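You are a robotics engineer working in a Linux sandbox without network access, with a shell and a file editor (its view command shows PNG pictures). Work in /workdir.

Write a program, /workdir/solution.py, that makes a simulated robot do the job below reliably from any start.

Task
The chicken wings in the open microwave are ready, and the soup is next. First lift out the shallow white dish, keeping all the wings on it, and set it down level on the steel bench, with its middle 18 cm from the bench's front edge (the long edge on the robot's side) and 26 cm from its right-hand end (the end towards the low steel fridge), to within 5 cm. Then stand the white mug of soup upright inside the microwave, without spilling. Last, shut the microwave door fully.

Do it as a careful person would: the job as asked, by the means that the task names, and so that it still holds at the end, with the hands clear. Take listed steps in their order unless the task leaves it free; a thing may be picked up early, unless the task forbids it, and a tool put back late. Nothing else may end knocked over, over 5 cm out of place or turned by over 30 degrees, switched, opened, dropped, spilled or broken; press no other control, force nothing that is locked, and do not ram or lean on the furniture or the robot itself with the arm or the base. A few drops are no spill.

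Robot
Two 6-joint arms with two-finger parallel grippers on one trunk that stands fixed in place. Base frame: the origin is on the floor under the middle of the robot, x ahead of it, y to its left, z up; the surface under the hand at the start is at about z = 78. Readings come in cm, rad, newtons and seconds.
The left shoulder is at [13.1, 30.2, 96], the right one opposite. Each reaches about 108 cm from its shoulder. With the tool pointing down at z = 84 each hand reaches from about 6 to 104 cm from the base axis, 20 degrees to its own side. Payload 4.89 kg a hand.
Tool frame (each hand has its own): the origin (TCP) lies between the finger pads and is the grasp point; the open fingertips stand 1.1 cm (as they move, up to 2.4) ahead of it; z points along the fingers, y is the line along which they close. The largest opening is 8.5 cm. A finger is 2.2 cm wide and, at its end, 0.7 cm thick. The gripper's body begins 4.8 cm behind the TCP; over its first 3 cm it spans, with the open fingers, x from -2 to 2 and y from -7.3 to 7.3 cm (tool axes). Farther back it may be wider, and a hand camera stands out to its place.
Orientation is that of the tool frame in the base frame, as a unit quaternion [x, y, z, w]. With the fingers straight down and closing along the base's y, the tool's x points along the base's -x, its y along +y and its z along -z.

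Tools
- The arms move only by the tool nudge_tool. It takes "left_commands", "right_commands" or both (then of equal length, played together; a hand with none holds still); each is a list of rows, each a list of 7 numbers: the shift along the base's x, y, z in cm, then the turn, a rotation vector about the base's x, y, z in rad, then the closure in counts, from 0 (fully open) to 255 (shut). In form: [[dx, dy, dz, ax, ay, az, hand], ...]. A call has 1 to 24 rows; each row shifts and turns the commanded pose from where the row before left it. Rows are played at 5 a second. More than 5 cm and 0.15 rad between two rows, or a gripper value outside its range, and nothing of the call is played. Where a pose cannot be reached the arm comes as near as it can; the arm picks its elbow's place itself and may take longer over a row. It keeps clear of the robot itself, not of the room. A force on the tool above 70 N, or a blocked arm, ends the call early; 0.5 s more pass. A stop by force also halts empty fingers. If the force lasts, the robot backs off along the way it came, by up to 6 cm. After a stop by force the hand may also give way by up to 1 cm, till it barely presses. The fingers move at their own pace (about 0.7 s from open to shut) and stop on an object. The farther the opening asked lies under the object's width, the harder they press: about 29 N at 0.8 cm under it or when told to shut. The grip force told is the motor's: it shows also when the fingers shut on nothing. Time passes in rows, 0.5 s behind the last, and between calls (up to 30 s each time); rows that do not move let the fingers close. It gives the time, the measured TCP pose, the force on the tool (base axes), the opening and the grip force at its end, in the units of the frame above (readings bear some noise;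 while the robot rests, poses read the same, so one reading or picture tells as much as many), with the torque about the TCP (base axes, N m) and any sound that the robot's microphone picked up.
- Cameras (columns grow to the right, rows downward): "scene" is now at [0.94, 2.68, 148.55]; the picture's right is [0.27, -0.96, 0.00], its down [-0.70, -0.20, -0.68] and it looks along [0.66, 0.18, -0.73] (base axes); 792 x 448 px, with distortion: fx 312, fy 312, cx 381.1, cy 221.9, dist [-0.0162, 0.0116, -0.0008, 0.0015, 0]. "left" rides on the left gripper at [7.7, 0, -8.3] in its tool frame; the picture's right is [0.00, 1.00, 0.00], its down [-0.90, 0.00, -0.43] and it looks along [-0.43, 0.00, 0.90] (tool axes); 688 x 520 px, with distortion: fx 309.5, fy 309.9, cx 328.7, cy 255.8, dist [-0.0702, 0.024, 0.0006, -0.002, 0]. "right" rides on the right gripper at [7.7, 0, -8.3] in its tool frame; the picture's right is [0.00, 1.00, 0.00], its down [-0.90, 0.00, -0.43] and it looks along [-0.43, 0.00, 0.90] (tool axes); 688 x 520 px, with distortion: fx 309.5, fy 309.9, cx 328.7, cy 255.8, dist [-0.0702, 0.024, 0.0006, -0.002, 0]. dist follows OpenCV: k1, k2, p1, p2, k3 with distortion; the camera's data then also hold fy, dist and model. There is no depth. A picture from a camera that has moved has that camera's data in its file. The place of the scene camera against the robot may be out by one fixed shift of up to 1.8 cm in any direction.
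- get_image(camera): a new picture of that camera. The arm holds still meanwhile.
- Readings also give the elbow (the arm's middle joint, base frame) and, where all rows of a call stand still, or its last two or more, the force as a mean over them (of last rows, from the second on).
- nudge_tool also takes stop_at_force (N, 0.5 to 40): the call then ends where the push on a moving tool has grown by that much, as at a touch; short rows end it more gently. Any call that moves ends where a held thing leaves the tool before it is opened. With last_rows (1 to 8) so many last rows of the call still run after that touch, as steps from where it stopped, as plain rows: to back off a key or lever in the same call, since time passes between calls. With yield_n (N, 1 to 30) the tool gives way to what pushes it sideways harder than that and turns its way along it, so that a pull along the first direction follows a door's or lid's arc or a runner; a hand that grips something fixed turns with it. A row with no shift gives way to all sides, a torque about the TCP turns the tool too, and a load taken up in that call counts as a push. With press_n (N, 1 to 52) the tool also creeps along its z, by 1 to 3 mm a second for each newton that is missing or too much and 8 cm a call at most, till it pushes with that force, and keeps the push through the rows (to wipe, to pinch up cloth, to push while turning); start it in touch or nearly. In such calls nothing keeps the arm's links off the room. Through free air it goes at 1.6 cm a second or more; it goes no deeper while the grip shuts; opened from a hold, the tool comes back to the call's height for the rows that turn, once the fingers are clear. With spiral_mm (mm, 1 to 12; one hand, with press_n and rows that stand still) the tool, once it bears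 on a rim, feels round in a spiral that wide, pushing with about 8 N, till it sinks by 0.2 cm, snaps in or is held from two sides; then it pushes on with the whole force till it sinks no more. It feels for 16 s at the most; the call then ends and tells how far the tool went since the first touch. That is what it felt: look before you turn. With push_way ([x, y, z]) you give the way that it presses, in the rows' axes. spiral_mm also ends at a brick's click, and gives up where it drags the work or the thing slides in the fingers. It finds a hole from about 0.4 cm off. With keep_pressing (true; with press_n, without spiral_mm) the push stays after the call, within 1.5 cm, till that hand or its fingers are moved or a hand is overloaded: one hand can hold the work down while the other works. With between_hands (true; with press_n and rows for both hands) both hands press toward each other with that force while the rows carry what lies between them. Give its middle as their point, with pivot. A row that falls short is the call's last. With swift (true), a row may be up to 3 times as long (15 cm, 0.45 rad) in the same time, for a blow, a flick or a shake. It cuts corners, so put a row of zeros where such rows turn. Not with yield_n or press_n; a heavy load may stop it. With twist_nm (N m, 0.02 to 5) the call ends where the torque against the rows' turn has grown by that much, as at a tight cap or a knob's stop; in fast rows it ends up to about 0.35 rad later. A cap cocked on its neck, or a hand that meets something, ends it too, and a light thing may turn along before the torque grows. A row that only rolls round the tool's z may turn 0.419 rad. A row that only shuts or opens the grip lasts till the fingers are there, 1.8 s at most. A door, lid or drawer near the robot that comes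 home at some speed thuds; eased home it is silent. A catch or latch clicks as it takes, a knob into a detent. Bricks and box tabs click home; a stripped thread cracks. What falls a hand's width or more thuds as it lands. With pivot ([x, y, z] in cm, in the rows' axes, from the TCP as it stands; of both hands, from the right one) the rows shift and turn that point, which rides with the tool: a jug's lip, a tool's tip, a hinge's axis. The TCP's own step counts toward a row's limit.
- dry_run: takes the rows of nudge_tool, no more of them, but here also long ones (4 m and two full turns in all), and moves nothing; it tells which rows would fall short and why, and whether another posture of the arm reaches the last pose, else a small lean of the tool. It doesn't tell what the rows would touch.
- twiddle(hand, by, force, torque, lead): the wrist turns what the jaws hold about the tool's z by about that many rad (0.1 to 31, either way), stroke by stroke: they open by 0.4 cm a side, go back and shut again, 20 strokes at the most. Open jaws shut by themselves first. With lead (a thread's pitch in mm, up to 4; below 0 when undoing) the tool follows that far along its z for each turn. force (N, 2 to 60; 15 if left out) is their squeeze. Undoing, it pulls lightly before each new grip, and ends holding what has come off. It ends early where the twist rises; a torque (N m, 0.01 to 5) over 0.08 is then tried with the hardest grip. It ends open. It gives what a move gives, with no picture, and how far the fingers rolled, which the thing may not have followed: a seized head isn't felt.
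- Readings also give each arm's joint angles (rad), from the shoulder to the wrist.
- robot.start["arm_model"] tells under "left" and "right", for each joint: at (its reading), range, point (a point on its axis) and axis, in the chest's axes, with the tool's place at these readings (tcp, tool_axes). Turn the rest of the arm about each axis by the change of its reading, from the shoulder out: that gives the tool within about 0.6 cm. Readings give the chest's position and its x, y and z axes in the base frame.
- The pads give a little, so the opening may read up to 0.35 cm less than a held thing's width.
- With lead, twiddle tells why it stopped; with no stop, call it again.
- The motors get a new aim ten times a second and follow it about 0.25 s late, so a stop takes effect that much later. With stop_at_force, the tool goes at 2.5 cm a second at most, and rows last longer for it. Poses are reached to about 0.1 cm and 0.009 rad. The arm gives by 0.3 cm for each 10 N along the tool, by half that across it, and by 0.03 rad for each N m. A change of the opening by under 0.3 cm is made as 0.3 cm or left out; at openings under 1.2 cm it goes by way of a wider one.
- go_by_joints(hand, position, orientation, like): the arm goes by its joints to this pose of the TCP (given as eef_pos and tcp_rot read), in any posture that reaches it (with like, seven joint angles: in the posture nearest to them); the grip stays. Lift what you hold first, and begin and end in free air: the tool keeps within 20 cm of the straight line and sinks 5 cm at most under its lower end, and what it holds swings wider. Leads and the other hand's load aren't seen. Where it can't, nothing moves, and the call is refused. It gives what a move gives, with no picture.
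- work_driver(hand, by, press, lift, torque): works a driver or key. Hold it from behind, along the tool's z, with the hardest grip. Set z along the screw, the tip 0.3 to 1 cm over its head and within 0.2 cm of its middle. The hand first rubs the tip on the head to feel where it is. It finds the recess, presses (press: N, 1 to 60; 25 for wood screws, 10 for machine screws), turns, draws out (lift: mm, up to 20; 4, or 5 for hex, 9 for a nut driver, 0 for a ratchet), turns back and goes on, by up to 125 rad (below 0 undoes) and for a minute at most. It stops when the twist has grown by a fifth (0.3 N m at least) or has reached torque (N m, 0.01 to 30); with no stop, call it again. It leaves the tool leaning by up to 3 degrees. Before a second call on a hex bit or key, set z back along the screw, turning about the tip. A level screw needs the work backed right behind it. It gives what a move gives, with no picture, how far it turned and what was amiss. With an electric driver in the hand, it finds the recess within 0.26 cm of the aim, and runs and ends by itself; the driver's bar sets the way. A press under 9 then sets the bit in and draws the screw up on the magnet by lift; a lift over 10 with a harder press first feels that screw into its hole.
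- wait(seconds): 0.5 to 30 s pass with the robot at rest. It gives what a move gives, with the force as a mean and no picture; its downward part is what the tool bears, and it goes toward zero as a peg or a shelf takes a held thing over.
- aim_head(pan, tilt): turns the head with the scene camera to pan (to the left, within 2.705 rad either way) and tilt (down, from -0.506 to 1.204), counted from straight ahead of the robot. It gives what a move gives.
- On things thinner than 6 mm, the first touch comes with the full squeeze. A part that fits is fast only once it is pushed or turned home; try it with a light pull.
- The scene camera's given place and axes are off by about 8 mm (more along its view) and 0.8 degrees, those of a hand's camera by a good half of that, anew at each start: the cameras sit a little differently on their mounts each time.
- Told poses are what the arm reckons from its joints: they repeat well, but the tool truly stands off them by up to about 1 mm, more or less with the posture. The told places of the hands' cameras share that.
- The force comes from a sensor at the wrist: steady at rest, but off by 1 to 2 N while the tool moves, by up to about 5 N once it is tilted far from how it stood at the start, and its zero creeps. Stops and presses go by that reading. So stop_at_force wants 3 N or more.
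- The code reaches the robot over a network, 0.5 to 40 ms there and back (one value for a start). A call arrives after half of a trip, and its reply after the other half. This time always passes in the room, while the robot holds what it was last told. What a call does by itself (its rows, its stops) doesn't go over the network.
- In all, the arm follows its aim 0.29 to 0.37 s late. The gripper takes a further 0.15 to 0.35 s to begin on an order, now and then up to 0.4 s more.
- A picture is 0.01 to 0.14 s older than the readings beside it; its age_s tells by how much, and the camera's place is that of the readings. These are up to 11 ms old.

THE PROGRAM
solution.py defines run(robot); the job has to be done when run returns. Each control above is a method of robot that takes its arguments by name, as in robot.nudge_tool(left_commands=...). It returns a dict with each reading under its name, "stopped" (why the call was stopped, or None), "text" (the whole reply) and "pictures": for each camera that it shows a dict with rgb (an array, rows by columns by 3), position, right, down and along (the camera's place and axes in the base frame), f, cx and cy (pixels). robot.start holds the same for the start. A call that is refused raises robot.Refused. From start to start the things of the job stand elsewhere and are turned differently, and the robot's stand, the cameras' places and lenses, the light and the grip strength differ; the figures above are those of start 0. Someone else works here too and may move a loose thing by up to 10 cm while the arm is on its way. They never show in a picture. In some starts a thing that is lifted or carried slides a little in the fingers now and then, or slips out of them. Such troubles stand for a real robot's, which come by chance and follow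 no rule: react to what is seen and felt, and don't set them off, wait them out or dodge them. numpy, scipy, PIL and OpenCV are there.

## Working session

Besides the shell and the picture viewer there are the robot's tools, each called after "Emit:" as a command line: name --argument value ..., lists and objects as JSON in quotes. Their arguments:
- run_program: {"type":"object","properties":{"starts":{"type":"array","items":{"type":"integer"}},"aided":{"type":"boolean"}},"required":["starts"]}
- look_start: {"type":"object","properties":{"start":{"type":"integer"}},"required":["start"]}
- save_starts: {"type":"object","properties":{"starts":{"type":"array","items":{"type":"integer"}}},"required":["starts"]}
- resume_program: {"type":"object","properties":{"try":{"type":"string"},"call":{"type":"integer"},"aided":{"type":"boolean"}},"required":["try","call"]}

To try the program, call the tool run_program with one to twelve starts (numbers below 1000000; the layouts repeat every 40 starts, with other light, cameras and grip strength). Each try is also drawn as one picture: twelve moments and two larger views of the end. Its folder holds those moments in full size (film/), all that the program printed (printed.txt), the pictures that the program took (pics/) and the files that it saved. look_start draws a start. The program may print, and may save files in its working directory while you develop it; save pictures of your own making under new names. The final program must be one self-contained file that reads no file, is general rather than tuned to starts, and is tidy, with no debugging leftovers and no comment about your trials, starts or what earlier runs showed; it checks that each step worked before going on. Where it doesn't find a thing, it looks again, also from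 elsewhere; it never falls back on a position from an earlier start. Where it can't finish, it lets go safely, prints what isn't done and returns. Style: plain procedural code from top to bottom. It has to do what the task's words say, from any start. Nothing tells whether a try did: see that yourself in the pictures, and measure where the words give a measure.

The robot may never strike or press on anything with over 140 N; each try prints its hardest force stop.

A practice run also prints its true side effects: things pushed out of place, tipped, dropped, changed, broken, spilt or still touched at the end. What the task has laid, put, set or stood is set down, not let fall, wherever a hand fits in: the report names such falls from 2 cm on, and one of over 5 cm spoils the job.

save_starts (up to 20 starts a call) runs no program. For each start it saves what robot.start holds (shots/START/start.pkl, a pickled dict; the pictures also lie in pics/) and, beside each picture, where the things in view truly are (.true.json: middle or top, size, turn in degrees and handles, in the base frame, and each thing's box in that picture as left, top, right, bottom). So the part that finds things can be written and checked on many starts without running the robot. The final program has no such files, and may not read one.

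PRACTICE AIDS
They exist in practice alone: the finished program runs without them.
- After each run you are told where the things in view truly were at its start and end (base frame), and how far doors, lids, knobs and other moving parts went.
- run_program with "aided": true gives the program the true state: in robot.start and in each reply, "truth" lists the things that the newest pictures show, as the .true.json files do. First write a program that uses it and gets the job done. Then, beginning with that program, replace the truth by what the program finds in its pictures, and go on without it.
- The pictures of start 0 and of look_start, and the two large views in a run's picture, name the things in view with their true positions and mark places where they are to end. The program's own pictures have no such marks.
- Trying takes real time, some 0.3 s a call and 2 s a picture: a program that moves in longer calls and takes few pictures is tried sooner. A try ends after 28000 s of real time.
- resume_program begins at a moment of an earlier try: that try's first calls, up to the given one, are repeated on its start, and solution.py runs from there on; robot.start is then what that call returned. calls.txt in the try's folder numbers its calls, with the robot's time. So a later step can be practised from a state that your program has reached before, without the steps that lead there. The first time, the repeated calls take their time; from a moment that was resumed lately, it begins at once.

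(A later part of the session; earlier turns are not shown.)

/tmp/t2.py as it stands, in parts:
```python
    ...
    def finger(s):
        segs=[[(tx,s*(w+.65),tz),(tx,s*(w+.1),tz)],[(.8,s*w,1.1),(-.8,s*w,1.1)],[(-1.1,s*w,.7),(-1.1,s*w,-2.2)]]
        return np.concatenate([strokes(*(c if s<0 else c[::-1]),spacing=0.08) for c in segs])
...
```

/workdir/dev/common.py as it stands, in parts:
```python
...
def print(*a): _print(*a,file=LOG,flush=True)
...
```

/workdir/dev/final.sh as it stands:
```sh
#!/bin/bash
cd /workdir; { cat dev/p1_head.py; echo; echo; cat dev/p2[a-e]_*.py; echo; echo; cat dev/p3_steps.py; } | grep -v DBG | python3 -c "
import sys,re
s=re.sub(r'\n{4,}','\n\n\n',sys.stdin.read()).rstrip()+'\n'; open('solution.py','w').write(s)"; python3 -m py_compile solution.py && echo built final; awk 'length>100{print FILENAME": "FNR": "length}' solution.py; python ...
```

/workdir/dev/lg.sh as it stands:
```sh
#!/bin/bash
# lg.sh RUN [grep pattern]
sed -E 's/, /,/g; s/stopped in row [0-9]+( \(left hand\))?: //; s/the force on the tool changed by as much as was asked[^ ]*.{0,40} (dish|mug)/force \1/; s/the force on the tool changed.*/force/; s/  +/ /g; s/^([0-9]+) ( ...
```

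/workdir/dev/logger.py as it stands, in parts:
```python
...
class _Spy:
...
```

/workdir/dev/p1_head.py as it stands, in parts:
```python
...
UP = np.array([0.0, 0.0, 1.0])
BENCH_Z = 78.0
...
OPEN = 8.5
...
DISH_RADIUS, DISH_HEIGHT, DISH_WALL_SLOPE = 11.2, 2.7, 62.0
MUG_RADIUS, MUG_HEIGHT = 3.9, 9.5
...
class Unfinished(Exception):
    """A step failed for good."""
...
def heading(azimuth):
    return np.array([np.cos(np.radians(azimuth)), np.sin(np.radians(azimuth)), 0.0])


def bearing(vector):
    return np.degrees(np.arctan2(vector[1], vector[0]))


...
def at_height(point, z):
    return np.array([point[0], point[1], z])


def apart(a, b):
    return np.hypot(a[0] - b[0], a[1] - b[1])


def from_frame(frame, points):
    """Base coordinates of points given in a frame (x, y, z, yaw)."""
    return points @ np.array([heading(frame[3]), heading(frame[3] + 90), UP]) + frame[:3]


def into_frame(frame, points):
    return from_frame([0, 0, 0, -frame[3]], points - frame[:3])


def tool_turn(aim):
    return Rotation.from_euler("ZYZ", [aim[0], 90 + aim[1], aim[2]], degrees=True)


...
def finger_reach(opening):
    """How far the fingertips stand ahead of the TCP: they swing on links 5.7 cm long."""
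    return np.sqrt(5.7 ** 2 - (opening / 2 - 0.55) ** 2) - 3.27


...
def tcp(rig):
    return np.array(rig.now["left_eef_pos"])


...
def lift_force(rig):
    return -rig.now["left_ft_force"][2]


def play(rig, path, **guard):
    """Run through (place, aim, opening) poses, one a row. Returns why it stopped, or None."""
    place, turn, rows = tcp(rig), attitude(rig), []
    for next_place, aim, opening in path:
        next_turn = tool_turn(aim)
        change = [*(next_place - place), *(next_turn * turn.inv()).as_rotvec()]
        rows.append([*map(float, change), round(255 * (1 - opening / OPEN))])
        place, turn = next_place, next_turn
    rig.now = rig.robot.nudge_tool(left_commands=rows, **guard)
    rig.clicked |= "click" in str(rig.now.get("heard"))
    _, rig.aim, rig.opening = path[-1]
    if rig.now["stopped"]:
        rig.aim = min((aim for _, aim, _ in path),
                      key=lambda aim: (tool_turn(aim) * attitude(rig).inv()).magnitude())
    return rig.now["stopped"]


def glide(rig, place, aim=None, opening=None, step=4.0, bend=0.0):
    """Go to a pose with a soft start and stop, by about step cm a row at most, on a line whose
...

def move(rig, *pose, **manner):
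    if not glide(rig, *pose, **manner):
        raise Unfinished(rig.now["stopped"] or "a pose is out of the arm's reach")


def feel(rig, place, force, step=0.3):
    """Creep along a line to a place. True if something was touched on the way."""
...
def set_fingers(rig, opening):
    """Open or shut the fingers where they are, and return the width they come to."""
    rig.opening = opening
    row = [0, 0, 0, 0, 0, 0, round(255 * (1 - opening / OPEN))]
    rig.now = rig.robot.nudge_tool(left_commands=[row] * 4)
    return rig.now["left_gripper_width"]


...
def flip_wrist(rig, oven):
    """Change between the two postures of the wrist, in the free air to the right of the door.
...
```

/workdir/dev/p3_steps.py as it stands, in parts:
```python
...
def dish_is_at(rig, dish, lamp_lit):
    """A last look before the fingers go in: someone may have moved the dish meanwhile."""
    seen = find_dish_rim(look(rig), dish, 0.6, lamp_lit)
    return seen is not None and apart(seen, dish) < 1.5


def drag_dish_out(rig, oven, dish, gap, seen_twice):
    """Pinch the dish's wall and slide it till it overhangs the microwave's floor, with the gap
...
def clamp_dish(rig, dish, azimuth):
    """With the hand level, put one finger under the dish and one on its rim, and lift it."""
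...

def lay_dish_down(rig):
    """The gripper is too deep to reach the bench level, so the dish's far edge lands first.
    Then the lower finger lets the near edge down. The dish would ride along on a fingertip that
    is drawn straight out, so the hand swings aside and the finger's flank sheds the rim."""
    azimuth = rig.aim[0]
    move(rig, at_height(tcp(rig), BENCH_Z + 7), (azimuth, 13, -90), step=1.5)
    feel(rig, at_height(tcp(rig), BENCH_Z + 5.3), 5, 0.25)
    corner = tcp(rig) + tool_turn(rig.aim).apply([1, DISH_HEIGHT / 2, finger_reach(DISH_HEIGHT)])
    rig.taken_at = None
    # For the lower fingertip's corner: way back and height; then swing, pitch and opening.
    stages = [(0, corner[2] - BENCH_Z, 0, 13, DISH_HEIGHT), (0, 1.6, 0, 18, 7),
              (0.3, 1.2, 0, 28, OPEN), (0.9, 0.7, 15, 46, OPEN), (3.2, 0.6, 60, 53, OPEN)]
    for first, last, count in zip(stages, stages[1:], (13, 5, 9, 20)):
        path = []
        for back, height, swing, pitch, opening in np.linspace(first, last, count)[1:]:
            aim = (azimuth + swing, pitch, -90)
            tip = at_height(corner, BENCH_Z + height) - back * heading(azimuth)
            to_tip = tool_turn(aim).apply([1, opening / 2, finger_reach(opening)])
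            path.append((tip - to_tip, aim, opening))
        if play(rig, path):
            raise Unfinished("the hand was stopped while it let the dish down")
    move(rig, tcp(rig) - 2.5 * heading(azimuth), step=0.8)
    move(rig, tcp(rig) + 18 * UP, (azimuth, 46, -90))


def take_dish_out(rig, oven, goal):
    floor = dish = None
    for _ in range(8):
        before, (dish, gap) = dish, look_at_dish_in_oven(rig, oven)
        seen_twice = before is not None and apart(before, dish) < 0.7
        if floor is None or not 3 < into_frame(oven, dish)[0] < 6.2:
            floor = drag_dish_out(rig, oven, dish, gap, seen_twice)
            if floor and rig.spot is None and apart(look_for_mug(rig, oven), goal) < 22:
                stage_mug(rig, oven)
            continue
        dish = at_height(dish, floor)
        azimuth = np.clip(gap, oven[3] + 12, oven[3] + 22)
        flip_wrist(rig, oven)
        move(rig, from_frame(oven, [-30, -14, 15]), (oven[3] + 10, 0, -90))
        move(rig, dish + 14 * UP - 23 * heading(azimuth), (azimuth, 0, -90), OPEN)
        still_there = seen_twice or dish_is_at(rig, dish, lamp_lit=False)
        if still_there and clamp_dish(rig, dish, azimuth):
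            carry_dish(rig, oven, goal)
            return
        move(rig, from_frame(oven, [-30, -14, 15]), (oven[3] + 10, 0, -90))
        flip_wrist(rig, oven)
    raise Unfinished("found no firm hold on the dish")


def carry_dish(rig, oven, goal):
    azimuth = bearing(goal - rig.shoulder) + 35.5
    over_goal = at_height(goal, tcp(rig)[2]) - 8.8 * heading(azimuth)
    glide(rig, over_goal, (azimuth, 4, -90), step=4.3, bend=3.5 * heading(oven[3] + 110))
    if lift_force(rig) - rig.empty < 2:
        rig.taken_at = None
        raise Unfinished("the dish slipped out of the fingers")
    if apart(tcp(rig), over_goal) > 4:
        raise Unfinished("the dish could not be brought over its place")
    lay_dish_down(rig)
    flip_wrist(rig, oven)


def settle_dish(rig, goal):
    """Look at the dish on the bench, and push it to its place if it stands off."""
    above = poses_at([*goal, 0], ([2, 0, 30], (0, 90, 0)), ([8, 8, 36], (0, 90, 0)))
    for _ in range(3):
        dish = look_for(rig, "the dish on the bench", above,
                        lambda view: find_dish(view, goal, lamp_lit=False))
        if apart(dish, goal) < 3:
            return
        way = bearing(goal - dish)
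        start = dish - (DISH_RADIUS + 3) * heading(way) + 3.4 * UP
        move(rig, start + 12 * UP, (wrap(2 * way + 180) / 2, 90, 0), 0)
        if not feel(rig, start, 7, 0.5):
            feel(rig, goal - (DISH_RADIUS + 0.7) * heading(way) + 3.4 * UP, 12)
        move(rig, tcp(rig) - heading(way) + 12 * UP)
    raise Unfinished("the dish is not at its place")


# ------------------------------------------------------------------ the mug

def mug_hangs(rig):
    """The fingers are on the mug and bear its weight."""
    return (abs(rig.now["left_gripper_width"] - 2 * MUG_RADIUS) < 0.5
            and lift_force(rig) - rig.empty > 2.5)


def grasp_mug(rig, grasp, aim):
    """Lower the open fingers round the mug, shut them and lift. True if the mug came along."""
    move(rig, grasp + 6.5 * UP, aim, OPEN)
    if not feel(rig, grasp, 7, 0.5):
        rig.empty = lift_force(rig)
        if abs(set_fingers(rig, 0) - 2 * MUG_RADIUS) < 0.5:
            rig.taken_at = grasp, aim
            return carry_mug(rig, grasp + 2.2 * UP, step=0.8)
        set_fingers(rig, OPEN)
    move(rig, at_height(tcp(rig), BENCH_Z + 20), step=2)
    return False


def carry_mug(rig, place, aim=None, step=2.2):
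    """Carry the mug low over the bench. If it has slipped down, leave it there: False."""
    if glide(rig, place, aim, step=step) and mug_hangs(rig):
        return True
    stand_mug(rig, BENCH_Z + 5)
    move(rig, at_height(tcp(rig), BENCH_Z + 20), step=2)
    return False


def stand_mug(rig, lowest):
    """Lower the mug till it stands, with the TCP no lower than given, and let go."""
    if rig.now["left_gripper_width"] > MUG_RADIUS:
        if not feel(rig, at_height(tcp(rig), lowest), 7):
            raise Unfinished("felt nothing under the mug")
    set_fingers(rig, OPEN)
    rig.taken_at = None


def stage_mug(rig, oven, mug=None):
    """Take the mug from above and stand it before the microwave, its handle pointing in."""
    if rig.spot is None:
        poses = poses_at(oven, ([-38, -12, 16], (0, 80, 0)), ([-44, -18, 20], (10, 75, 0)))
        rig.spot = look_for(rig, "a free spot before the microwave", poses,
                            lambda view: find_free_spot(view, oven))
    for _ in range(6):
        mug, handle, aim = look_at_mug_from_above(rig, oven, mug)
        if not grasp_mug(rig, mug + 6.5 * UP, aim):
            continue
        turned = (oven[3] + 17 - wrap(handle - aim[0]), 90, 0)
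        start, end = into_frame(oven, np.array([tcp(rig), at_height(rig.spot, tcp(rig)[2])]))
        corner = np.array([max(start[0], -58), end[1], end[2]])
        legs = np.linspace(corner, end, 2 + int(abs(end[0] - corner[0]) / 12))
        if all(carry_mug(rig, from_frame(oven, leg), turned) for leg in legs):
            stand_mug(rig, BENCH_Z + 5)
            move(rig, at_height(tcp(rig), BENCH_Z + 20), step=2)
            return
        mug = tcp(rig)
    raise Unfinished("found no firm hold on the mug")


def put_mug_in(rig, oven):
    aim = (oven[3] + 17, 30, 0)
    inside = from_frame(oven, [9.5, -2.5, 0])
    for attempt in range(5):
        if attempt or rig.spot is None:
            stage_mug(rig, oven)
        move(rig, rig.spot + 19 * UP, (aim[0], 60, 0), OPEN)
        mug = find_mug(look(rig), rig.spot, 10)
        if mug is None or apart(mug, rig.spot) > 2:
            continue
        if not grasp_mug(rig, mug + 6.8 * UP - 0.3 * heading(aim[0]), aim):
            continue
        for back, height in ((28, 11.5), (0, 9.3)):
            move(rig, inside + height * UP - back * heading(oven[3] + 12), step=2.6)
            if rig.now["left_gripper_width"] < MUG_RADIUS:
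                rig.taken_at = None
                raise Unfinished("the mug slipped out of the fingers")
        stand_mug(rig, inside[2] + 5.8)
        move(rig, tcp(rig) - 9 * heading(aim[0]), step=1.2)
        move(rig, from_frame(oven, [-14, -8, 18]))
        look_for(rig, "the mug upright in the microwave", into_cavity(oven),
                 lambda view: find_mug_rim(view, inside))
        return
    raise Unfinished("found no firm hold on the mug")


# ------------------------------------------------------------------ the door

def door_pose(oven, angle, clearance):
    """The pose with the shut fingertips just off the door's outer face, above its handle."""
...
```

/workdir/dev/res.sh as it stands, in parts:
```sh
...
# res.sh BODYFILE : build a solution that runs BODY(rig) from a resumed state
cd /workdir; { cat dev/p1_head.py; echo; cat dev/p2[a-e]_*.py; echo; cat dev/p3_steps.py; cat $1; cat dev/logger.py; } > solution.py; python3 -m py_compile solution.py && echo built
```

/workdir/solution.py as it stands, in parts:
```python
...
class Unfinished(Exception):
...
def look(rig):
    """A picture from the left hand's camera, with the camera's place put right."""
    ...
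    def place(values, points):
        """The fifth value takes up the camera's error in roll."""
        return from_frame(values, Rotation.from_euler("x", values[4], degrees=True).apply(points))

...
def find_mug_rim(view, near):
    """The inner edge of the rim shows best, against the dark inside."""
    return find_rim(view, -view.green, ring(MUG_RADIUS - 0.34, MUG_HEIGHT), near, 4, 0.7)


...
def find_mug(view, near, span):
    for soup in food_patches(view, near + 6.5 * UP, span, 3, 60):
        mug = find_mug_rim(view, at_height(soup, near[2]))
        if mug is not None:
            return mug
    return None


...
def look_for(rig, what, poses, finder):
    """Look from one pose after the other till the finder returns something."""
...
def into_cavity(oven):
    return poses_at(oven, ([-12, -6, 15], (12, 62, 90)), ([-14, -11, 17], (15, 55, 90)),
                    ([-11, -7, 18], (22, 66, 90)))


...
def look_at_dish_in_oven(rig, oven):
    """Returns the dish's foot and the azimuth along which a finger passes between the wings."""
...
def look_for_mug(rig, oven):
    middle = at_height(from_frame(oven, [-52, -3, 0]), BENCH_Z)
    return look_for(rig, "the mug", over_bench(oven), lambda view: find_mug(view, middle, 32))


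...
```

View /workdir/runs/032_start223/film.png

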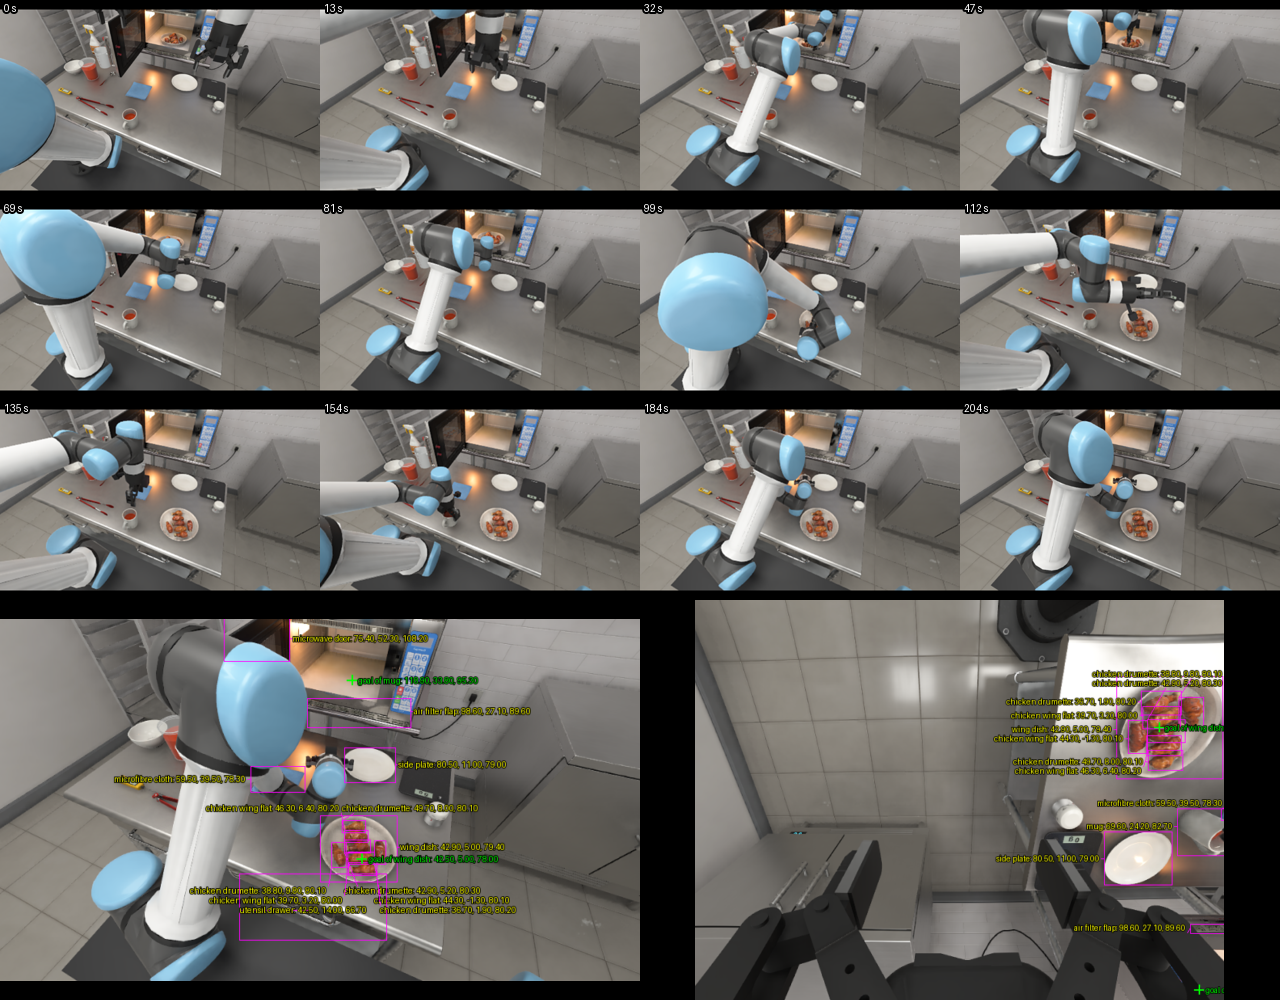

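```bash
cd /workdir; cp solution.py dev/solution_v2.py; python3 - <<'EOF'
s=open('dev/p1_head.py').read()
s=s.replace('''def play(rig, path, **guard):
''','''def slipped(rig):
    """The last move ended because the thing in the hand left the fingers."""
    return "left the tool" in str(rig.now["stopped"])


def play(rig, path, **guard):
''')
s=s.replace('''    _, rig.aim, rig.opening = path[-1]
    if rig.now["stopped"]:
''','''    _, rig.aim, rig.opening = path[-1]
    if slipped(rig):
        rig.taken_at = None
    if rig.now["stopped"]:
''')
s=s.replace('''def move(rig, *pose, **manner):
    if not glide(rig, *pose, **manner):
''','''def move(rig, *pose, **manner):
    """A glide that has to succeed. Only a slip may cut it short: the caller sees to that."""
    if not glide(rig, *pose, **manner) and not slipped(rig):
''')
open('dev/p1_head.py','w').write(s)

s=open('dev/p3_steps.py').read()
old=s[s.index('def lay_dish_down'):s.index('def settle_dish')]
new='''def carry_dish(rig, oven, goal):
    """Bring the dish over its place. False if it slipped out of the fingers on the way."""
    azimuth = bearing(goal - rig.shoulder) + 35.5
    over_goal = at_height(goal, tcp(rig)[2]) - 8.8 * heading(azimuth)
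    glide(rig, over_goal, (azimuth, 4, -90), step=4.3, bend=3.5 * heading(oven[3] + 110))
    if slipped(rig) or lift_force(rig) - rig.empty < 2:
        rig.taken_at = None
        return False
    if apart(tcp(rig), over_goal) > 4:
        raise Unfinished("the dish could not be brought over its place")
    return True


def shed_dish(rig):
    """Let the dish's near edge down on the lower finger. The dish would ride along on a fingertip
    that is drawn straight out, so the hand swings aside and the finger's flank sheds the rim."""
    azimuth = rig.aim[0]
    corner = tcp(rig) + tool_turn(rig.aim).apply([1, DISH_HEIGHT / 2, finger_reach(DISH_HEIGHT)])
    rig.taken_at = None
    # For the lower fingertip's corner: way back and height; then swing, pitch and opening.
    stages = [(0, corner[2] - BENCH_Z, 0, 13, DISH_HEIGHT), (0, 1.6, 0, 18, 7),
              (0.3, 1.2, 0, 28, OPEN), (0.9, 0.7, 15, 46, OPEN), (3.2, 0.6, 60, 53, OPEN)]
    for first, last, count in zip(stages, stages[1:], (13, 5, 9, 20)):
        path = []
        for back, height, swing, pitch, opening in np.linspace(first, last, count)[1:]:
            aim = (azimuth + swing, pitch, -90)
            tip = at_height(corner, BENCH_Z + height) - back * heading(azimuth)
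            to_tip = tool_turn(aim).apply([1, opening / 2, finger_reach(opening)])
            path.append((tip - to_tip, aim, opening))
        if play(rig, path):
            if slipped(rig):
                return
            raise Unfinished("the hand was stopped while it let the dish down")


def lay_dish_down(rig):
    """The gripper is too deep to reach the bench level, so the dish's far edge lands first."""
    azimuth = rig.aim[0]
    move(rig, at_height(tcp(rig), BENCH_Z + 7), (azimuth, 13, -90), step=1.5)
    if not slipped(rig):
        feel(rig, at_height(tcp(rig), BENCH_Z + 5.3), 5, 0.25)
    if not slipped(rig):
        shed_dish(rig)
    move(rig, tcp(rig) - 2.5 * heading(azimuth), step=0.8)
    move(rig, at_height(tcp(rig), BENCH_Z + 22), (azimuth, 46, -90), OPEN)


def take_dish_out(rig, oven, goal):
    floor = dish = None
    for _ in range(10):
        before, (dish, gap) = dish, look_at_dish_in_oven(rig, oven)
        seen_twice = before is not None and apart(before, dish) < 0.7
        if floor is None or into_frame(oven, dish)[0] > 6.2:
            floor = drag_dish_out(rig, oven, dish, gap, seen_twice)
            if floor and rig.spot is None and apart(look_for_mug(rig, oven), goal) < 22:
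                stage_mug(rig, oven)
            continue
        dish = at_height(dish, floor)
        azimuth = np.clip(gap, oven[3] + 12, oven[3] + 22)
        flip_wrist(rig, oven)
        move(rig, from_frame(oven, [-30, -14, 15]), (oven[3] + 10, 0, -90))
        move(rig, dish + 14 * UP - 23 * heading(azimuth), (azimuth, 0, -90), OPEN)
        still_there = seen_twice or dish_is_at(rig, dish, lamp_lit=False)
        if still_there and clamp_dish(rig, dish, azimuth) and carry_dish(rig, oven, goal):
            lay_dish_down(rig)
            flip_wrist(rig, oven)
            return
        move(rig, from_frame(oven, [-30, -14, 15]), (oven[3] + 10, 0, -90))
        flip_wrist(rig, oven)
    raise Unfinished("found no firm hold on the dish")


'''
s=s.replace(old,new)
old=s[s.index('def put_mug_in'):s.index('# ------------------------------------------------------------------ the door')]
new='''def put_mug_in(rig, oven):
    """Take the waiting mug from the side, raise it and stand it in the cavity."""
    aim = (oven[3] + 17, 30, 0)
    inside = from_frame(oven, [9.5, -2.5, 0])
    for attempt in range(8):
        if attempt or rig.spot is None:
            stage_mug(rig, oven)
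        move(rig, rig.spot + 19 * UP, (aim[0], 60, 0), OPEN)
        mug = find_mug(look(rig), rig.spot, 10)
        if mug is None or apart(mug, rig.spot) > 2:
            continue
        if not grasp_mug(rig, mug + 6.8 * UP - 0.3 * heading(aim[0]), aim):
            continue
        move(rig, inside + 11.5 * UP - 28 * heading(oven[3] + 12), step=2.6)
        if mug_is_lost(rig):
            rig.taken_at = None
            move(rig, tcp(rig) + 12 * UP, step=2)
            continue
        move(rig, inside + 9.3 * UP, step=2.6)
        stand_mug(rig, inside[2] + 5.8)
        move(rig, tcp(rig) - 9 * heading(aim[0]), step=1.2)
        move(rig, from_frame(oven, [-14, -8, 18]))
        look_for(rig, "the mug upright in the microwave", into_cavity(oven),
                 lambda view: find_mug_rim(view, inside))
        return
    raise Unfinished("found no firm hold on the mug")


'''
s=s.replace(old,new)
s=s.replace('''def grasp_mug(rig, grasp, aim):
''','''def mug_is_lost(rig):
    return slipped(rig) or rig.now["left_gripper_width"] < MUG_RADIUS


def grasp_mug(rig, grasp, aim):
''')
s=s.replace('''    if rig.now["left_gripper_width"] > MUG_RADIUS:
        if not feel(rig, at_height(tcp(rig), lowest), 7):
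            raise Unfinished("felt nothing under the mug")
''','''    if not mug_is_lost(rig) and not feel(rig, at_height(tcp(rig), lowest), 7):
        raise Unfinished("felt nothing under the mug")
''')
s=s.replace('''    for _ in range(6):
        mug, handle, aim''','''    for _ in range(8):
        mug, handle, aim''')
open('dev/p3_steps.py','w').write(s)
EOF
cat dev/res.sh
cat > /tmp/b1.py <<'EOF'
def run(robot):
    robot=_Spy(robot)
    rig=SimpleNamespace(robot=robot,shoulder=np.array([5.9,42,96]),now=robot.start,aim=(17,30,0),opening=0,mount=np.array([0.1,-0.1,0.1]),taken_at=(np.array([71.6,24,84.8]),(17,30,0)),empty=0,spot=np.array([72,24.2,78.]),clicked=False)
    oven=np.array([98.7,34.05,95.3,0]); inside = from_frame(oven, [9.5, -2.5, 0])
    print(robot.start['left_eef_pos'],robot.start['left_ft_force'])
    move(rig, inside + 11.5 * UP - 28 * heading(oven[3] + 12), step=2.6)
    print(rig.now['stopped'],rig.now['left_gripper_width'],tcp(rig))
    if mug_is_lost(rig):
        rig.taken_at = None
        move(rig, tcp(rig) + 12 * UP, step=2)
        stage_mug(rig,oven)
        put_mug_in(rig,oven)
EOF
dev/res.sh /tmp/b1.py
```

```text
#!/bin/bash
# res.sh BODYFILE : build a solution that runs BODY(rig) from a resumed state
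cd /workdir; { cat dev/p1_head.py; echo; cat dev/p2[a-e]_*.py; echo; cat dev/p3_steps.py; cat $1; cat dev/logger.py; } > solution.py; python3 -m py_compile solution.py && echo built
built
```

Emit:
resume_program --try "032_start223" --call 77 --aided true

```text
start 223: the program crashed; ended at 193 s after 4 calls; force stops 0; side effects: mug was let fall 3 cm into its place; picture: runs/033_start223/film.png
truly, at the start (base frame, cm): wing dish middle [111.3, 31.4, 96.7], turned -90.0 degrees; prep bench top [59.5, 43.0, 78.0], turned -90.0 degrees; mug middle [31.1, 31.3, 82.7], turned 180.0 degrees; microwave door middle [75.4, 52.3, 108.2], turned to 85.0 degrees (shut 0.0, open 105.0)
truly, at the end (base frame, cm): wing dish middle [42.9, 5.0, 79.4], turned -87.0 degrees; prep bench top [59.5, 43.0, 78.0], turned -90.0 degrees; mug middle [72.5, 24.6, 82.7], turned 18.0 degrees; microwave door middle [75.4, 52.3, 108.2], turned to 85.0 degrees (shut 0.0, open 105.0); chicken drumette middle [38.8, 9.8, 80.1], turned 37.0 degrees; chicken drumette middle [42.9, 5.2, 80.3], turned 118.0 degrees; chicken wing flat middle [39.7, 3.2, 80.0], turned -64.0 degrees; chicken wing flat middle [46.3, 6.4, 80.2], turned -67.0 degrees; chicken drumette middle [36.7, 1.9, 80.2], turned 110.0 degrees; chicken drumette middle [49.7, 8.0, 80.1], turned 116.0 degrees; chicken wing flat middle [44.3, -1.3, 80.1], turned -163.0 degrees
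truly, parts that move: microwave door turns from 0 (shut) to 105 (open) degrees: 85 at the start, 85 to 85 on the way, 85 at the end; half power key slides from 0 (shut) to 2 (open) mm: -0 at the start, -0 to -0 on the way, -0 at the end; defrost key slides from 0 (shut) to 2 (open) mm: -0 at the start, -0 to -0 on the way, -0 at the end; medium power key slides from 0 (shut) to 2 (open) mm: -0 at the start, -0 to -0 on the way, -0 at the end; full power key slides from 0 (shut) to 2 (open) mm: -0 at the start, -0 to -0 on the way, -0 at the end; number one key slides from 0 (shut) to 2 (open) mm: -0 at the start, -0 to -0 on the way, -0 at the end; time key slides from 0 (shut) to 2 (open) mm: -0 at the start, -0 to -0 on the way, -0 at the end; number three key slides from 0 (shut) to 2 (open) mm: -0 at the start, -0 to -0 on the way, -0 at the end
[69.48, 23.91, 87.01] [-0.4, -3.6, -3.4]
stopped in row 6 (left hand): the held thing left the tool; the commanded pose is now the measured one 2.03 [72.95 24.44 93.02]
Traceback (most recent call last):
  File "solution.py", line 924, in run
    def run(robot): _run(_Spy(robot))
                    ~~~~^^^^^^^^^^^^^
  File "solution.py", line 874, in run
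    stage_mug(rig,oven)
    ~~~~~~~~~^^^^^^^^^^
  File "solution.py", line 746, in stage_mug
    mug, handle, aim = look_at_mug_from_above(rig, oven, mug)
                       ~~~~~~~~~~~~~~~~~~~~~~^^^^^^^^^^^^^^^^
  File "solution.py", line 542, in look_at_mug_from_above
    guess = look_for_mug(rig, oven) if mug is None else at_height(mug, BENCH_Z)
            ~~~~~~~~~~~~^^^^^^^^^^^
  File "solution.py", line 535, in look_for_mug
    return look_for(rig, "the mug", over_bench(oven), lambda view: find_mug(view, middle, 32))
  File "solution.py", line 491, in look_for
    found = finder(look(rig))
                   ~~~~^^^^^
  File "solution.py", line 194, in look
    view = SimpleNamespace(**rig.robot.get_image(camera="left")["pictures"]["left"])
                             ~~~~~~~~~~~~~~~~~~~^^^^^^^^^^^^^^^
  File "solution.py", line 894, in f
    l=getattr(s.r,k)(**kw); s.n+=1
  File "solution.py", line 900, in f
    pickle.dump(dict(l['pictures'][kw['camera']],truth=dict(_T),tcp=s.last['left_eef_pos'],quat=s.last['left_tcp_rot'],width=s.last['left_gripper_width'],mount=st[1].frame.f_locals['rig'].mount),open(f'{s.p:02d}_{name}.pkl','wb'))
                                                                                                                                                                ~~~~~~~~~~~~~~~~~~~~^^^^^^^
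KeyError: "local variable ''rig'' is not defined"
```

```bash
cd /workdir; sed -i '/robot=_Spy(robot)/d; s/72,24.2,78./69.9,24.1,78./' /tmp/b1.py; echo "        shut_door(rig,oven)" >> /tmp/b1.py; dev/res.sh /tmp/b1.py
```

```text
built
```

Emit:
resume_program --try "032_start223" --call 77 --aided true

```text
start 223: the program crashed; ended at 817 s after 304 calls; force stops 0; side effects: none; picture: runs/034_start223/film.png
truly, at the start (base frame, cm): wing dish middle [111.3, 31.4, 96.7], turned -90.0 degrees; prep bench top [59.5, 43.0, 78.0], turned -90.0 degrees; mug middle [31.1, 31.3, 82.7], turned 180.0 degrees; microwave door middle [75.4, 52.3, 108.2], turned to 85.0 degrees (shut 0.0, open 105.0)
truly, at the end (base frame, cm): wing dish middle [42.9, 5.0, 79.4], turned -87.0 degrees; prep bench top [59.5, 43.0, 78.0], turned -90.0 degrees; mug middle [71.9, 24.1, 82.7], turned 17.0 degrees; microwave door middle [75.4, 52.3, 108.2], turned to 85.0 degrees (shut 0.0, open 105.0); side plate middle [80.5, 11.0, 79.0], turned -90.0 degrees; microfibre cloth middle [59.5, 39.5, 78.3], its own corners [[51.4, 46.6, 78.1], [51.4, 46.0, 78.3], [51.8, 46.1, 78.4], [52.1, 46.4, 78.6]], 27% lying open; air filter flap middle [98.6, 27.1, 89.6], turned to 0.0 degrees (shut 0.0, open 60.0); double portion key middle [96.0, 7.8, 97.2], slid to -0.0 (shut 0.0, open 0.2); start key middle [96.0, 7.8, 99.8], slid to -0.0 (shut 0.0, open 0.2); stop key middle [96.0, 7.8, 103.1], slid to -0.0 (shut 0.0, open 0.2); chicken drumette middle [49.7, 8.0, 80.1], turned 116.0 degrees; time key middle [96.0, 7.8, 105.9], slid to -0.0 (shut 0.0, open 0.2); number nine key middle [96.0, 5.5, 100.0], slid to -0.0 (shut 0.0, open 0.2); number seven key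 middle [96.0, 5.5, 103.5], slid to -0.0 (shut 0.0, open 0.2); full power key middle [96.0, 7.8, 108.7], slid to -0.0 (shut 0.0, open 0.2); ten more seconds key middle [96.0, 4.4, 97.2], slid to -0.0 (shut 0.0, open 0.2)
truly, parts that move: microwave door turns from 0 (shut) to 105 (open) degrees: 85 at the start, 85 to 85 on the way, 85 at the end; air filter flap turns from 0 (shut) to 60 (open) degrees: 0 at the start, 0 to 0 on the way, 0 at the end; double portion key slides from 0 (shut) to 2 (open) mm: -0 at the start, -0 to -0 on the way, -0 at the end; start key slides from 0 (shut) to 2 (open) mm: -0 at the start, -0 to -0 on the way, -0 at the end; ten more seconds key slides from 0 (shut) to 2 (open) mm: -0 at the start, -0 to -0 on the way, -0 at the end; number nine key slides from 0 (shut) to 2 (open) mm: -0 at the start, -0 to -0 on the way, -0 at the end; stop key slides from 0 (shut) to 2 (open) mm: -0 at the start, -0 to -0 on the way, -0 at the end; time key slides from 0 (shut) to 2 (open) mm: -0 at the start, -0 to -0 on the way, -0 at the end
[69.48, 23.91, 87.01] [-0.4, -3.6, -3.4]
stopped in row 6 (left hand): the held thing left the tool; the commanded pose is now the measured one 4.1 [73.27 24.52 93.47]
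Traceback (most recent call last):
  File "solution.py", line 924, in run
    def run(robot): _run(_Spy(robot))
                    ~~~~^^^^^^^^^^^^^
  File "solution.py", line 874, in run
    put_mug_in(rig,oven)
    ~~~~~~~~~~^^^^^^^^^^
  File "solution.py", line 767, in put_mug_in
    stage_mug(rig, oven)
    ~~~~~~~~~^^^^^^^^^^^
  File "solution.py", line 758, in stage_mug
    raise Unfinished("found no firm hold on the mug")
<run_path>.Unfinished: found no firm hold on the mug
```

```bash
cd /workdir; dev/lg.sh 034_start223 'set_fingers:grasp|carry_mug|put_mug_in |feel:|None' | grep -v PIC | sed -E 's/dish\[[^]]*\][-0-9\/]+//; s/ wt .*//; s/carry_mug/cm/; s/set_fingers/sf/; s/_mug//g' | grep -v '^[0-9]* feel:grasp.*gf 0.[0-9] *mug' | cut -c1-130 | head -64
```

```text
 SEE find_rim None q [1.0] [71.73,24.58,76.32]
17 sf:grasp 220.7 p [71.04,23.84,84.47] F [-1.2,0.5,3.8] w 7.72 gf 22.2  mug[73.2,24.5,82.7]18/0
18 cm/grasp 222.1 p [71.03,23.73,86.37] F [0.2,-0.1,-4.8] w 7.68 gf 21.9  mug[73.1,24.4,84.6]18/0
19 cm/stage 223.1 p [71.07,24.11,86.34] F [-0.2,-0.5,-5.2] w 7.68 gf 22.5  mug[73.2,24.7,84.6]17/1
20 cm/stage 224.2 p [69.93,24.12,86.45] F [0.1,-0.7,-5.9] w 7.68 gf 22.1  mug[72.0,24.7,84.7]17/0
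21 feel:stand 226.5 p [69.89,24.09,84.5] F [0.4,-0.1,-2.9] w 7.68 gf 22.3 STOP force mug[72.0,24.7,82.8]17/0
24 put_in 233.0 p [69.87,24.16,97.01] F [0.0,-2.8,-0.4] w 8.5 gf 0.0  mug[72.0,24.7,82.7]17/0
27 feel:grasp 237.1 p [69.83,23.65,88.85] F [-0.3,-3.1,1.1] w 8.5 gf 0.0 STOP force mug[72.0,24.7,82.7]18/0
36 feel:grasp 255.9 p [70.07,23.7,88.32] F [1.0,-0.2,-0.1] w 8.5 gf 0.1 STOP force mug[72.0,24.6,82.7]18/0
47 feel:grasp 280.4 p [69.99,23.65,88.45] F [0.4,0.5,-0.6] w 8.5 gf 0.1 STOP force mug[72.0,24.6,82.7]18/0
59 sf:grasp 308.6 p [70.0,23.66,84.51] F [1.4,-0.9,1.1] w 7.68 gf 22.2  mug[72.2,24.4,82.7]19/0
60 cm/grasp 310.0 p [70.03,23.63,86.44] F [-0.2,-0.3,-5.6] w 7.68 gf 23.1  mug[72.2,24.3,84.7]19/0
61 cm/stage 311.0 p [70.02,24.09,86.44] F [0.4,-0.2,-5.1] w 7.68 gf 22.7  mug[72.2,24.7,84.7]17/0
62 cm/stage 312.0 p [69.89,24.14,86.47] F [0.6,-0.4,-5.6] w 7.68 gf 22.4  mug[72.1,24.8,84.7]17/0
63 feel:stand 314.4 p [69.92,24.12,84.52] F [0.3,-0.2,-2.8] w 7.68 gf 22.4 STOP force mug[72.1,24.7,82.8]17/0
66 put_in 321.1 p [69.93,24.13,97.04] F [-0.2,-2.4,0.1] w 8.5 gf 0.0  mug[72.1,24.7,82.7]17/0
69 feel:grasp 325.2 p [69.88,23.68,88.96] F [-0.3,-2.0,0.5] w 8.5 gf 0.1 STOP force mug[72.1,24.7,82.8]17/0
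78 feel:grasp 343.9 p [70.03,23.72,88.5] F [0.0,0.4,-0.4] w 8.5 gf 0.0 STOP force mug[72.1,24.7,82.7]17/0
89 feel:grasp 368.1 p [70.09,23.74,88.56] F [0.7,0.5,-0.3] w 8.5 gf 0.1 STOP force mug[72.1,24.7,82.7]17/0
100 feel:grasp 392.5 p [70.11,23.77,88.38] F [0.1,0.1,-0.6] w 8.5 gf 0.1 STOP force mug[72.1,24.7,82.7]17/0
111 feel:grasp 416.8 p [70.05,23.73,88.49] F [0.2,0.7,-0.3] w 8.5 gf 0.0 STOP force mug[72.1,24.7,82.7]17/0
119 sf:grasp 436.3 p [70.12,23.77,84.43] F [-1.2,0.5,4.4] w 7.76 gf 22.2  mug[72.2,24.4,82.7]17/0
120 cm/grasp 437.7 p [70.06,23.66,86.33] F [-0.4,0.0,-5.0] w 7.72 gf 21.6  mug[72.2,24.3,84.6]17/0
121 cm/stage 438.7 p [70.08,24.13,86.33] F [-0.5,-0.3,-5.5] w 7.72 gf 21.0  mug[72.2,24.7,84.6]16/0
122 cm/stage 439.7 p [69.89,24.04,86.43] F [0.3,-0.1,-4.7] w 7.72 gf 21.0  mug[72.0,24.6,84.7]16/0
123 feel:stand 442.1 p [69.9,24.07,84.5] F [-0.7,0.2,-2.3] w 7.72 gf 21.0 STOP force mug[72.0,24.7,82.8]17/0
126 put_in 448.5 p [69.88,24.12,97.11] F [0.2,-2.9,-0.1] w 8.5 gf 0.1  mug[72.0,24.7,82.7]17/0
129 feel:grasp 452.4 p [69.87,23.65,88.95] F [-0.2,-3.1,1.2] w 8.5 gf 0.1 STOP force mug[72.0,24.7,82.7]17/0
139 sf:grasp 474.4 p [70.04,23.76,84.43] F [1.9,2.3,3.3] w 7.76 gf 22.7  mug[72.2,24.4,82.8]17/0
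140 cm/grasp 475.9 p [69.91,23.66,86.33] F [0.8,0.2,-5.2] w 7.68 gf 21.2  mug[72.0,24.3,84.6]17/0
141 cm/stage 476.9 p [69.97,24.14,86.39] F [0.4,0.3,-5.1] w 7.68 gf 21.0  mug[72.1,24.7,84.6]17/1
142 cm/stage 477.9 p [69.86,24.09,86.33] F [0.3,0.0,-4.8] w 7.68 gf 20.6  mug[72.0,24.7,84.6]17/0
143 feel:stand 480.3 p [69.9,24.08,84.5] F [0.5,-0.4,-2.4] w 7.68 gf 20.6 STOP force mug[72.0,24.7,82.8]17/0
146 put_in 486.7 p [69.84,24.12,97.08] F [-0.2,-1.8,0.3] w 8.5 gf 0.1  mug[72.0,24.7,82.7]17/0
149 feel:grasp 490.7 p [69.8,23.6,88.93] F [0.1,-3.4,3.1] w 8.5 gf 0.0 STOP force mug[72.0,24.7,82.7]17/0
163 sf:grasp 521.0 p [70.07,23.73,84.48] F [1.6,1.0,3.1] w 7.72 gf 23.1  mug[72.2,24.4,82.8]18/0
164 cm/grasp 522.4 p [69.96,23.6,86.31] F [0.2,-0.2,-5.7] w 7.68 gf 22.5  mug[72.1,24.2,84.6]18/0
165 cm/stage 523.4 p [69.99,24.12,86.36] F [-0.1,-0.6,-5.6] w 7.68 gf 22.3  mug[72.1,24.7,84.6]17/1
166 cm/stage 524.5 p [69.91,24.05,86.32] F [-0.3,0.1,-5.3] w 7.68 gf 22.6  mug[72.0,24.7,84.6]17/0
167 feel:stand 526.7 p [69.97,24.11,84.5] F [-0.4,0.4,-3.0] w 7.68 gf 22.4 STOP force mug[72.1,24.7,82.8]17/0
170 put_in 533.2 p [69.85,24.13,96.91] F [-0.3,-2.4,0.4] w 8.5 gf 0.1  mug[72.0,24.7,82.7]17/0
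173 feel:grasp 537.2 p [69.81,23.65,88.94] F [-0.6,-1.8,2.7] w 8.5 gf 0.1 STOP force mug[72.0,24.7,82.7]17/0
 SEE find_rim None q [1.0] [70.56,24.5,76.48]
188 feel:grasp 566.1 p [70.04,23.71,88.42] F [0.2,0.2,0.4] w 8.5 gf 0.1 STOP force mug[72.0,24.7,82.7]17/0
199 feel:grasp 590.4 p [70.06,23.66,88.54] F [-0.2,0.4,2.5] w 8.5 gf 0.1 STOP force mug[72.0,24.7,82.7]17/0
211 sf:grasp 618.2 p [70.04,23.76,84.43] F [2.3,1.4,1.6] w 7.76 gf 22.4  mug[72.1,24.4,82.8]18/0
212 cm/grasp 619.6 p [69.95,23.67,86.42] F [0.0,0.2,-5.6] w 7.68 gf 21.3  mug[72.0,24.3,84.7]18/0
213 cm/stage 620.6 p [69.98,24.14,86.43] F [0.0,0.0,-5.0] w 7.68 gf 21.8  mug[72.1,24.7,84.7]17/1
214 cm/stage 621.7 p [69.9,24.09,86.35] F [-0.4,-0.4,-5.0] w 7.68 gf 21.5  mug[72.0,24.7,84.6]17/0
215 feel:stand 624.1 p [69.93,24.07,84.51] F [-0.8,0.1,-2.8] w 7.68 gf 21.1 STOP force mug[72.0,24.6,82.8]16/0
218 put_in 630.6 p [69.9,24.15,97.0] F [-0.2,-1.8,0.5] w 8.5 gf 0.0  mug[72.0,24.6,82.7]16/0
221 feel:grasp 634.7 p [69.84,23.51,89.0] F [0.0,-4.0,3.5] w 8.5 gf 0.1 STOP force mug[72.0,24.6,82.7]16/0
234 feel:grasp 662.0 p [70.05,23.78,88.36] F [-0.5,0.1,-0.6] w 8.5 gf 0.1 STOP force mug[72.0,24.6,82.7]16/0
241 feel:grasp 677.9 p [70.02,23.71,88.49] F [0.1,-0.5,-0.4] w 8.5 gf 0.1 STOP force mug[72.0,24.6,82.7]17/0
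249 sf:grasp 697.1 p [70.04,23.77,84.44] F [1.4,0.9,4.1] w 7.72 gf 22.8  mug[72.1,24.3,82.7]17/0
250 cm/grasp 698.5 p [69.95,23.58,86.45] F [-1.2,1.3,1.6] w 7.72 gf 22.8  mug[71.9,24.1,82.8]17/0
251 feel:stand 699.6 p [69.96,23.58,86.45] F [-0.2,-0.2,0.3] w 7.72 gf 22.1 STOP force mug[71.9,24.1,82.7]17/0
253 cm 703.8 p [69.95,23.59,98.03] F [0.4,-0.4,-0.5] w 8.5 gf 0.0  mug[71.9,24.1,82.7]17/0
259 feel:grasp 717.3 p [69.89,23.12,88.56] F [0.4,-0.5,0.5] w 8.5 gf 0.1 STOP force mug[71.9,24.1,82.7]17/0
270 feel:grasp 741.7 p [69.87,23.15,88.51] F [-0.4,0.4,0.1] w 8.5 gf 0.0 STOP force mug[71.9,24.1,82.7]17/0
281 feel:grasp 766.1 p [69.83,23.14,88.49] F [0.9,-0.2,0.1] w 8.5 gf 0.1 STOP force mug[71.9,24.1,82.7]17/0
292 feel:grasp 790.4 p [69.9,23.14,88.51] F [0.0,0.0,-0.3] w 8.5 gf 0.0 STOP force mug[71.9,24.1,82.7]17/0
303 feel:grasp 814.9 p [69.87,23.11,88.3] F [-0.6,0.7,-0.2] w 8.5 gf 0.0 STOP force mug[71.9,24.1,82.7]17/0
```

```bash
cd /workdir; python3 - <<'EOF'
s=open('dev/p3_steps.py').read()
old=s[s.index('def grasp_mug'):s.index('def carry_mug')]
new='''def grasp_mug(rig, middle, aim):
    """Lower the open fingers round the mug, shut them and lift. True if the mug came along.
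    The fingers have little room, so if one meets the rim they try a bit to either side."""
    for aside in (0, 0.4, -0.4):
        grasp = middle + aside * heading(aim[0] + 90)
        move(rig, grasp + 6.5 * UP, aim, OPEN)
        if feel(rig, grasp, 7, 0.5):
            continue
        rig.empty = lift_force(rig)
        if abs(set_fingers(rig, 0) - 2 * MUG_RADIUS) < 0.5:
            rig.taken_at = grasp, aim
            return carry_mug(rig, grasp + 2.2 * UP, step=0.8)
        set_fingers(rig, OPEN)
        break
    move(rig, at_height(tcp(rig), BENCH_Z + 20), step=2)
    return False


'''
open('dev/p3_steps.py','w').write(s.replace(old,new))
EOF
dev/res.sh /tmp/b1.py
```

```text
built
```

Emit:
resume_program --try "032_start223" --call 77 --aided true

```text
start 223: the program ran to its end; ended at 400 s after 100 calls; force stops 0; side effects: none; picture: runs/035_start223/film.png
truly, at the start (base frame, cm): wing dish middle [111.3, 31.4, 96.7], turned -90.0 degrees; prep bench top [59.5, 43.0, 78.0], turned -90.0 degrees; mug middle [31.1, 31.3, 82.7], turned 180.0 degrees; microwave door middle [75.4, 52.3, 108.2], turned to 85.0 degrees (shut 0.0, open 105.0)
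truly, at the end (base frame, cm): wing dish middle [42.9, 5.0, 79.4], turned -87.0 degrees; prep bench top [59.5, 43.0, 78.0], turned -90.0 degrees; mug middle [110.5, 32.3, 100.1], turned 17.0 degrees; microwave door middle [96.9, 32.3, 108.2], turned to 0.0 degrees (shut 0.0, open 105.0); defrost key middle [96.0, 7.8, 114.8], slid to -0.0 (shut 0.0, open 0.2); half power key middle [96.0, 7.8, 112.8], slid to -0.0 (shut 0.0, open 0.2); number one key middle [96.0, 5.5, 114.1], slid to -0.0 (shut 0.0, open 0.2); medium power key middle [96.0, 7.8, 110.7], slid to -0.0 (shut 0.0, open 0.2); full power key middle [96.0, 7.8, 108.7], slid to -0.0 (shut 0.0, open 0.2); number two key middle [96.0, 3.3, 114.1], slid to -0.0 (shut 0.0, open 0.2); number three key middle [96.0, 5.5, 110.6], slid to -0.0 (shut 0.0, open 0.2); number four key middle [96.0, 3.3, 110.6], slid to -0.0 (shut 0.0, open 0.2); time key middle [96.0, 7.8, 105.9], slid to -0.0 (shut 0.0, open 0.2); number five key middle [96.0, 5.5, 107.1], slid to -0.0 (shut 0.0, open 0.2); number six key middle [96.0, 3.3, 107.1], slid to -0.0 (shut 0.0, open 0.2); stop key middle [96.0, 7.8, 103.1], slid to -0.0 (shut 0.0, open 0.2)
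truly, parts that move: microwave door turns from 0 (shut) to 105 (open) degrees: 85 at the start, -0 to 85 on the way, 0 at the end; air filter flap turns from 0 (shut) to 60 (open) degrees: 0 at the start, 0 to 0 on the way, 0 at the end; double portion key slides from 0 (shut) to 2 (open) mm: -0 at the start, -0 to -0 on the way, -0 at the end; start key slides from 0 (shut) to 2 (open) mm: -0 at the start, -0 to -0 on the way, -0 at the end; ten more seconds key slides from 0 (shut) to 2 (open) mm: -0 at the start, -0 to -0 on the way, -0 at the end; number nine key slides from 0 (shut) to 2 (open) mm: -0 at the start, -0 to -0 on the way, -0 at the end; stop key slides from 0 (shut) to 2 (open) mm: -0 at the start, -0 to -0 on the way, -0 at the end; time key slides from 0 (shut) to 2 (open) mm: -0 at the start, -0 to -0 on the way, -0 at the end
[69.48, 23.91, 87.01] [-0.4, -3.6, -3.4]
stopped in row 6 (left hand): the held thing left the tool; the commanded pose is now the measured one 4.1 [73.27 24.52 93.47]
```

```bash
cd /workdir; dev/lg.sh 035_start223 'set_fingers:grasp|carry_mug/grasp|put_mug_in |feel:grasp|None' | grep -v PIC | sed -E 's/dish\[[^]]*\][-0-9\/]+//; s/ wt .*//; s/carry_mug/cm/; s/set_fingers/sf/; s/_mug//g; s/ F \[[^]]*\]//; s/ gf [0-9.]+//' | cut -c1-100 | head -44; dev/final.sh
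```

```text
 SEE find_rim None q [1.0] [71.73,24.58,76.32]
16 feel:grasp 217.1 p [71.11,23.8,88.37] w 8.5 STOP force mug[73.1,24.7,82.7]17/0
18 feel:grasp 221.5 p [70.88,24.14,84.42] w 8.5  mug[73.1,24.7,82.7]17/0
19 sf:grasp 223.9 p [70.85,24.18,84.47] w 7.72  mug[73.0,24.8,82.7]18/0
20 cm/grasp 225.3 p [70.92,24.17,86.51] w 7.72  mug[73.0,24.8,82.7]18/0
33 feel:grasp 252.9 p [70.92,23.77,88.51] w 8.5 STOP force mug[73.0,24.8,82.7]18/0
35 feel:grasp 257.3 p [70.88,24.12,84.27] w 8.5  mug[73.0,24.8,82.7]18/0
36 sf:grasp 259.5 p [70.87,24.11,84.35] w 7.84  mug[73.0,24.8,82.7]18/0
37 cm/grasp 261.8 p [70.82,24.09,86.37] w 7.72  mug[73.0,24.8,84.6]18/0
43 put_in 272.7 p [69.95,24.13,97.0] w 8.5  mug[72.1,24.7,82.7]16/0
46 feel:grasp 276.8 p [69.82,23.66,88.92] w 8.5 STOP force mug[72.1,24.7,82.7]16/0
48 feel:grasp 281.0 p [69.78,23.92,84.5] w 8.5  mug[72.1,24.7,82.7]16/0
49 sf:grasp 283.0 p [69.78,23.92,84.51] w 7.68  mug[72.2,24.6,82.7]16/0
50 cm/grasp 285.5 p [69.75,24.04,86.86] w 7.76  mug[72.0,24.7,82.8]16/0
65 feel:grasp 315.9 p [70.04,23.79,88.36] w 8.5 STOP force mug[72.0,24.7,82.7]16/0
67 feel:grasp 320.2 p [69.8,24.15,84.39] w 8.5  mug[72.0,24.7,82.7]16/0
68 sf:grasp 322.0 p [69.87,24.13,84.49] w 7.72  mug[72.0,24.7,82.7]17/0
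69 cm/grasp 323.4 p [69.82,24.03,86.45] w 7.72  mug[72.0,24.6,84.7]17/0
75 put_in 334.3 p [69.84,24.08,97.03] w 8.5  mug[72.1,24.7,82.7]16/0
78 feel:grasp 338.3 p [69.84,23.73,88.93] w 8.5 STOP force mug[72.1,24.7,82.7]16/0
80 feel:grasp 342.7 p [69.77,24.09,84.46] w 8.5  mug[72.1,24.7,82.7]16/0
81 sf:grasp 344.5 p [69.75,24.09,84.45] w 7.68  mug[72.1,24.7,82.7]16/0
82 cm/grasp 346.1 p [69.76,24.07,86.72] w 7.68  mug[72.1,24.7,85.0]16/1
83 put_in 349.6 p [80.8,25.72,106.76] w 7.72  mug[83.1,26.4,104.4]17/1
84 put_in 353.6 p [108.14,31.58,104.61] w 7.72  mug[110.5,32.2,102.2]17/1
87 put_in 360.9 p [99.53,29.0,102.52] w 8.5  mug[110.5,32.3,100.1]17/0
88 put_in 363.0 p [84.69,25.97,113.3] w 8.5  mug[110.5,32.3,100.1]17/0
89 look_for/put_in 368.2 p [86.77,28.08,110.3] w 8.5  mug[110.5,32.3,100.1]17/0
built final
python3.13: No module named pyflakes
```

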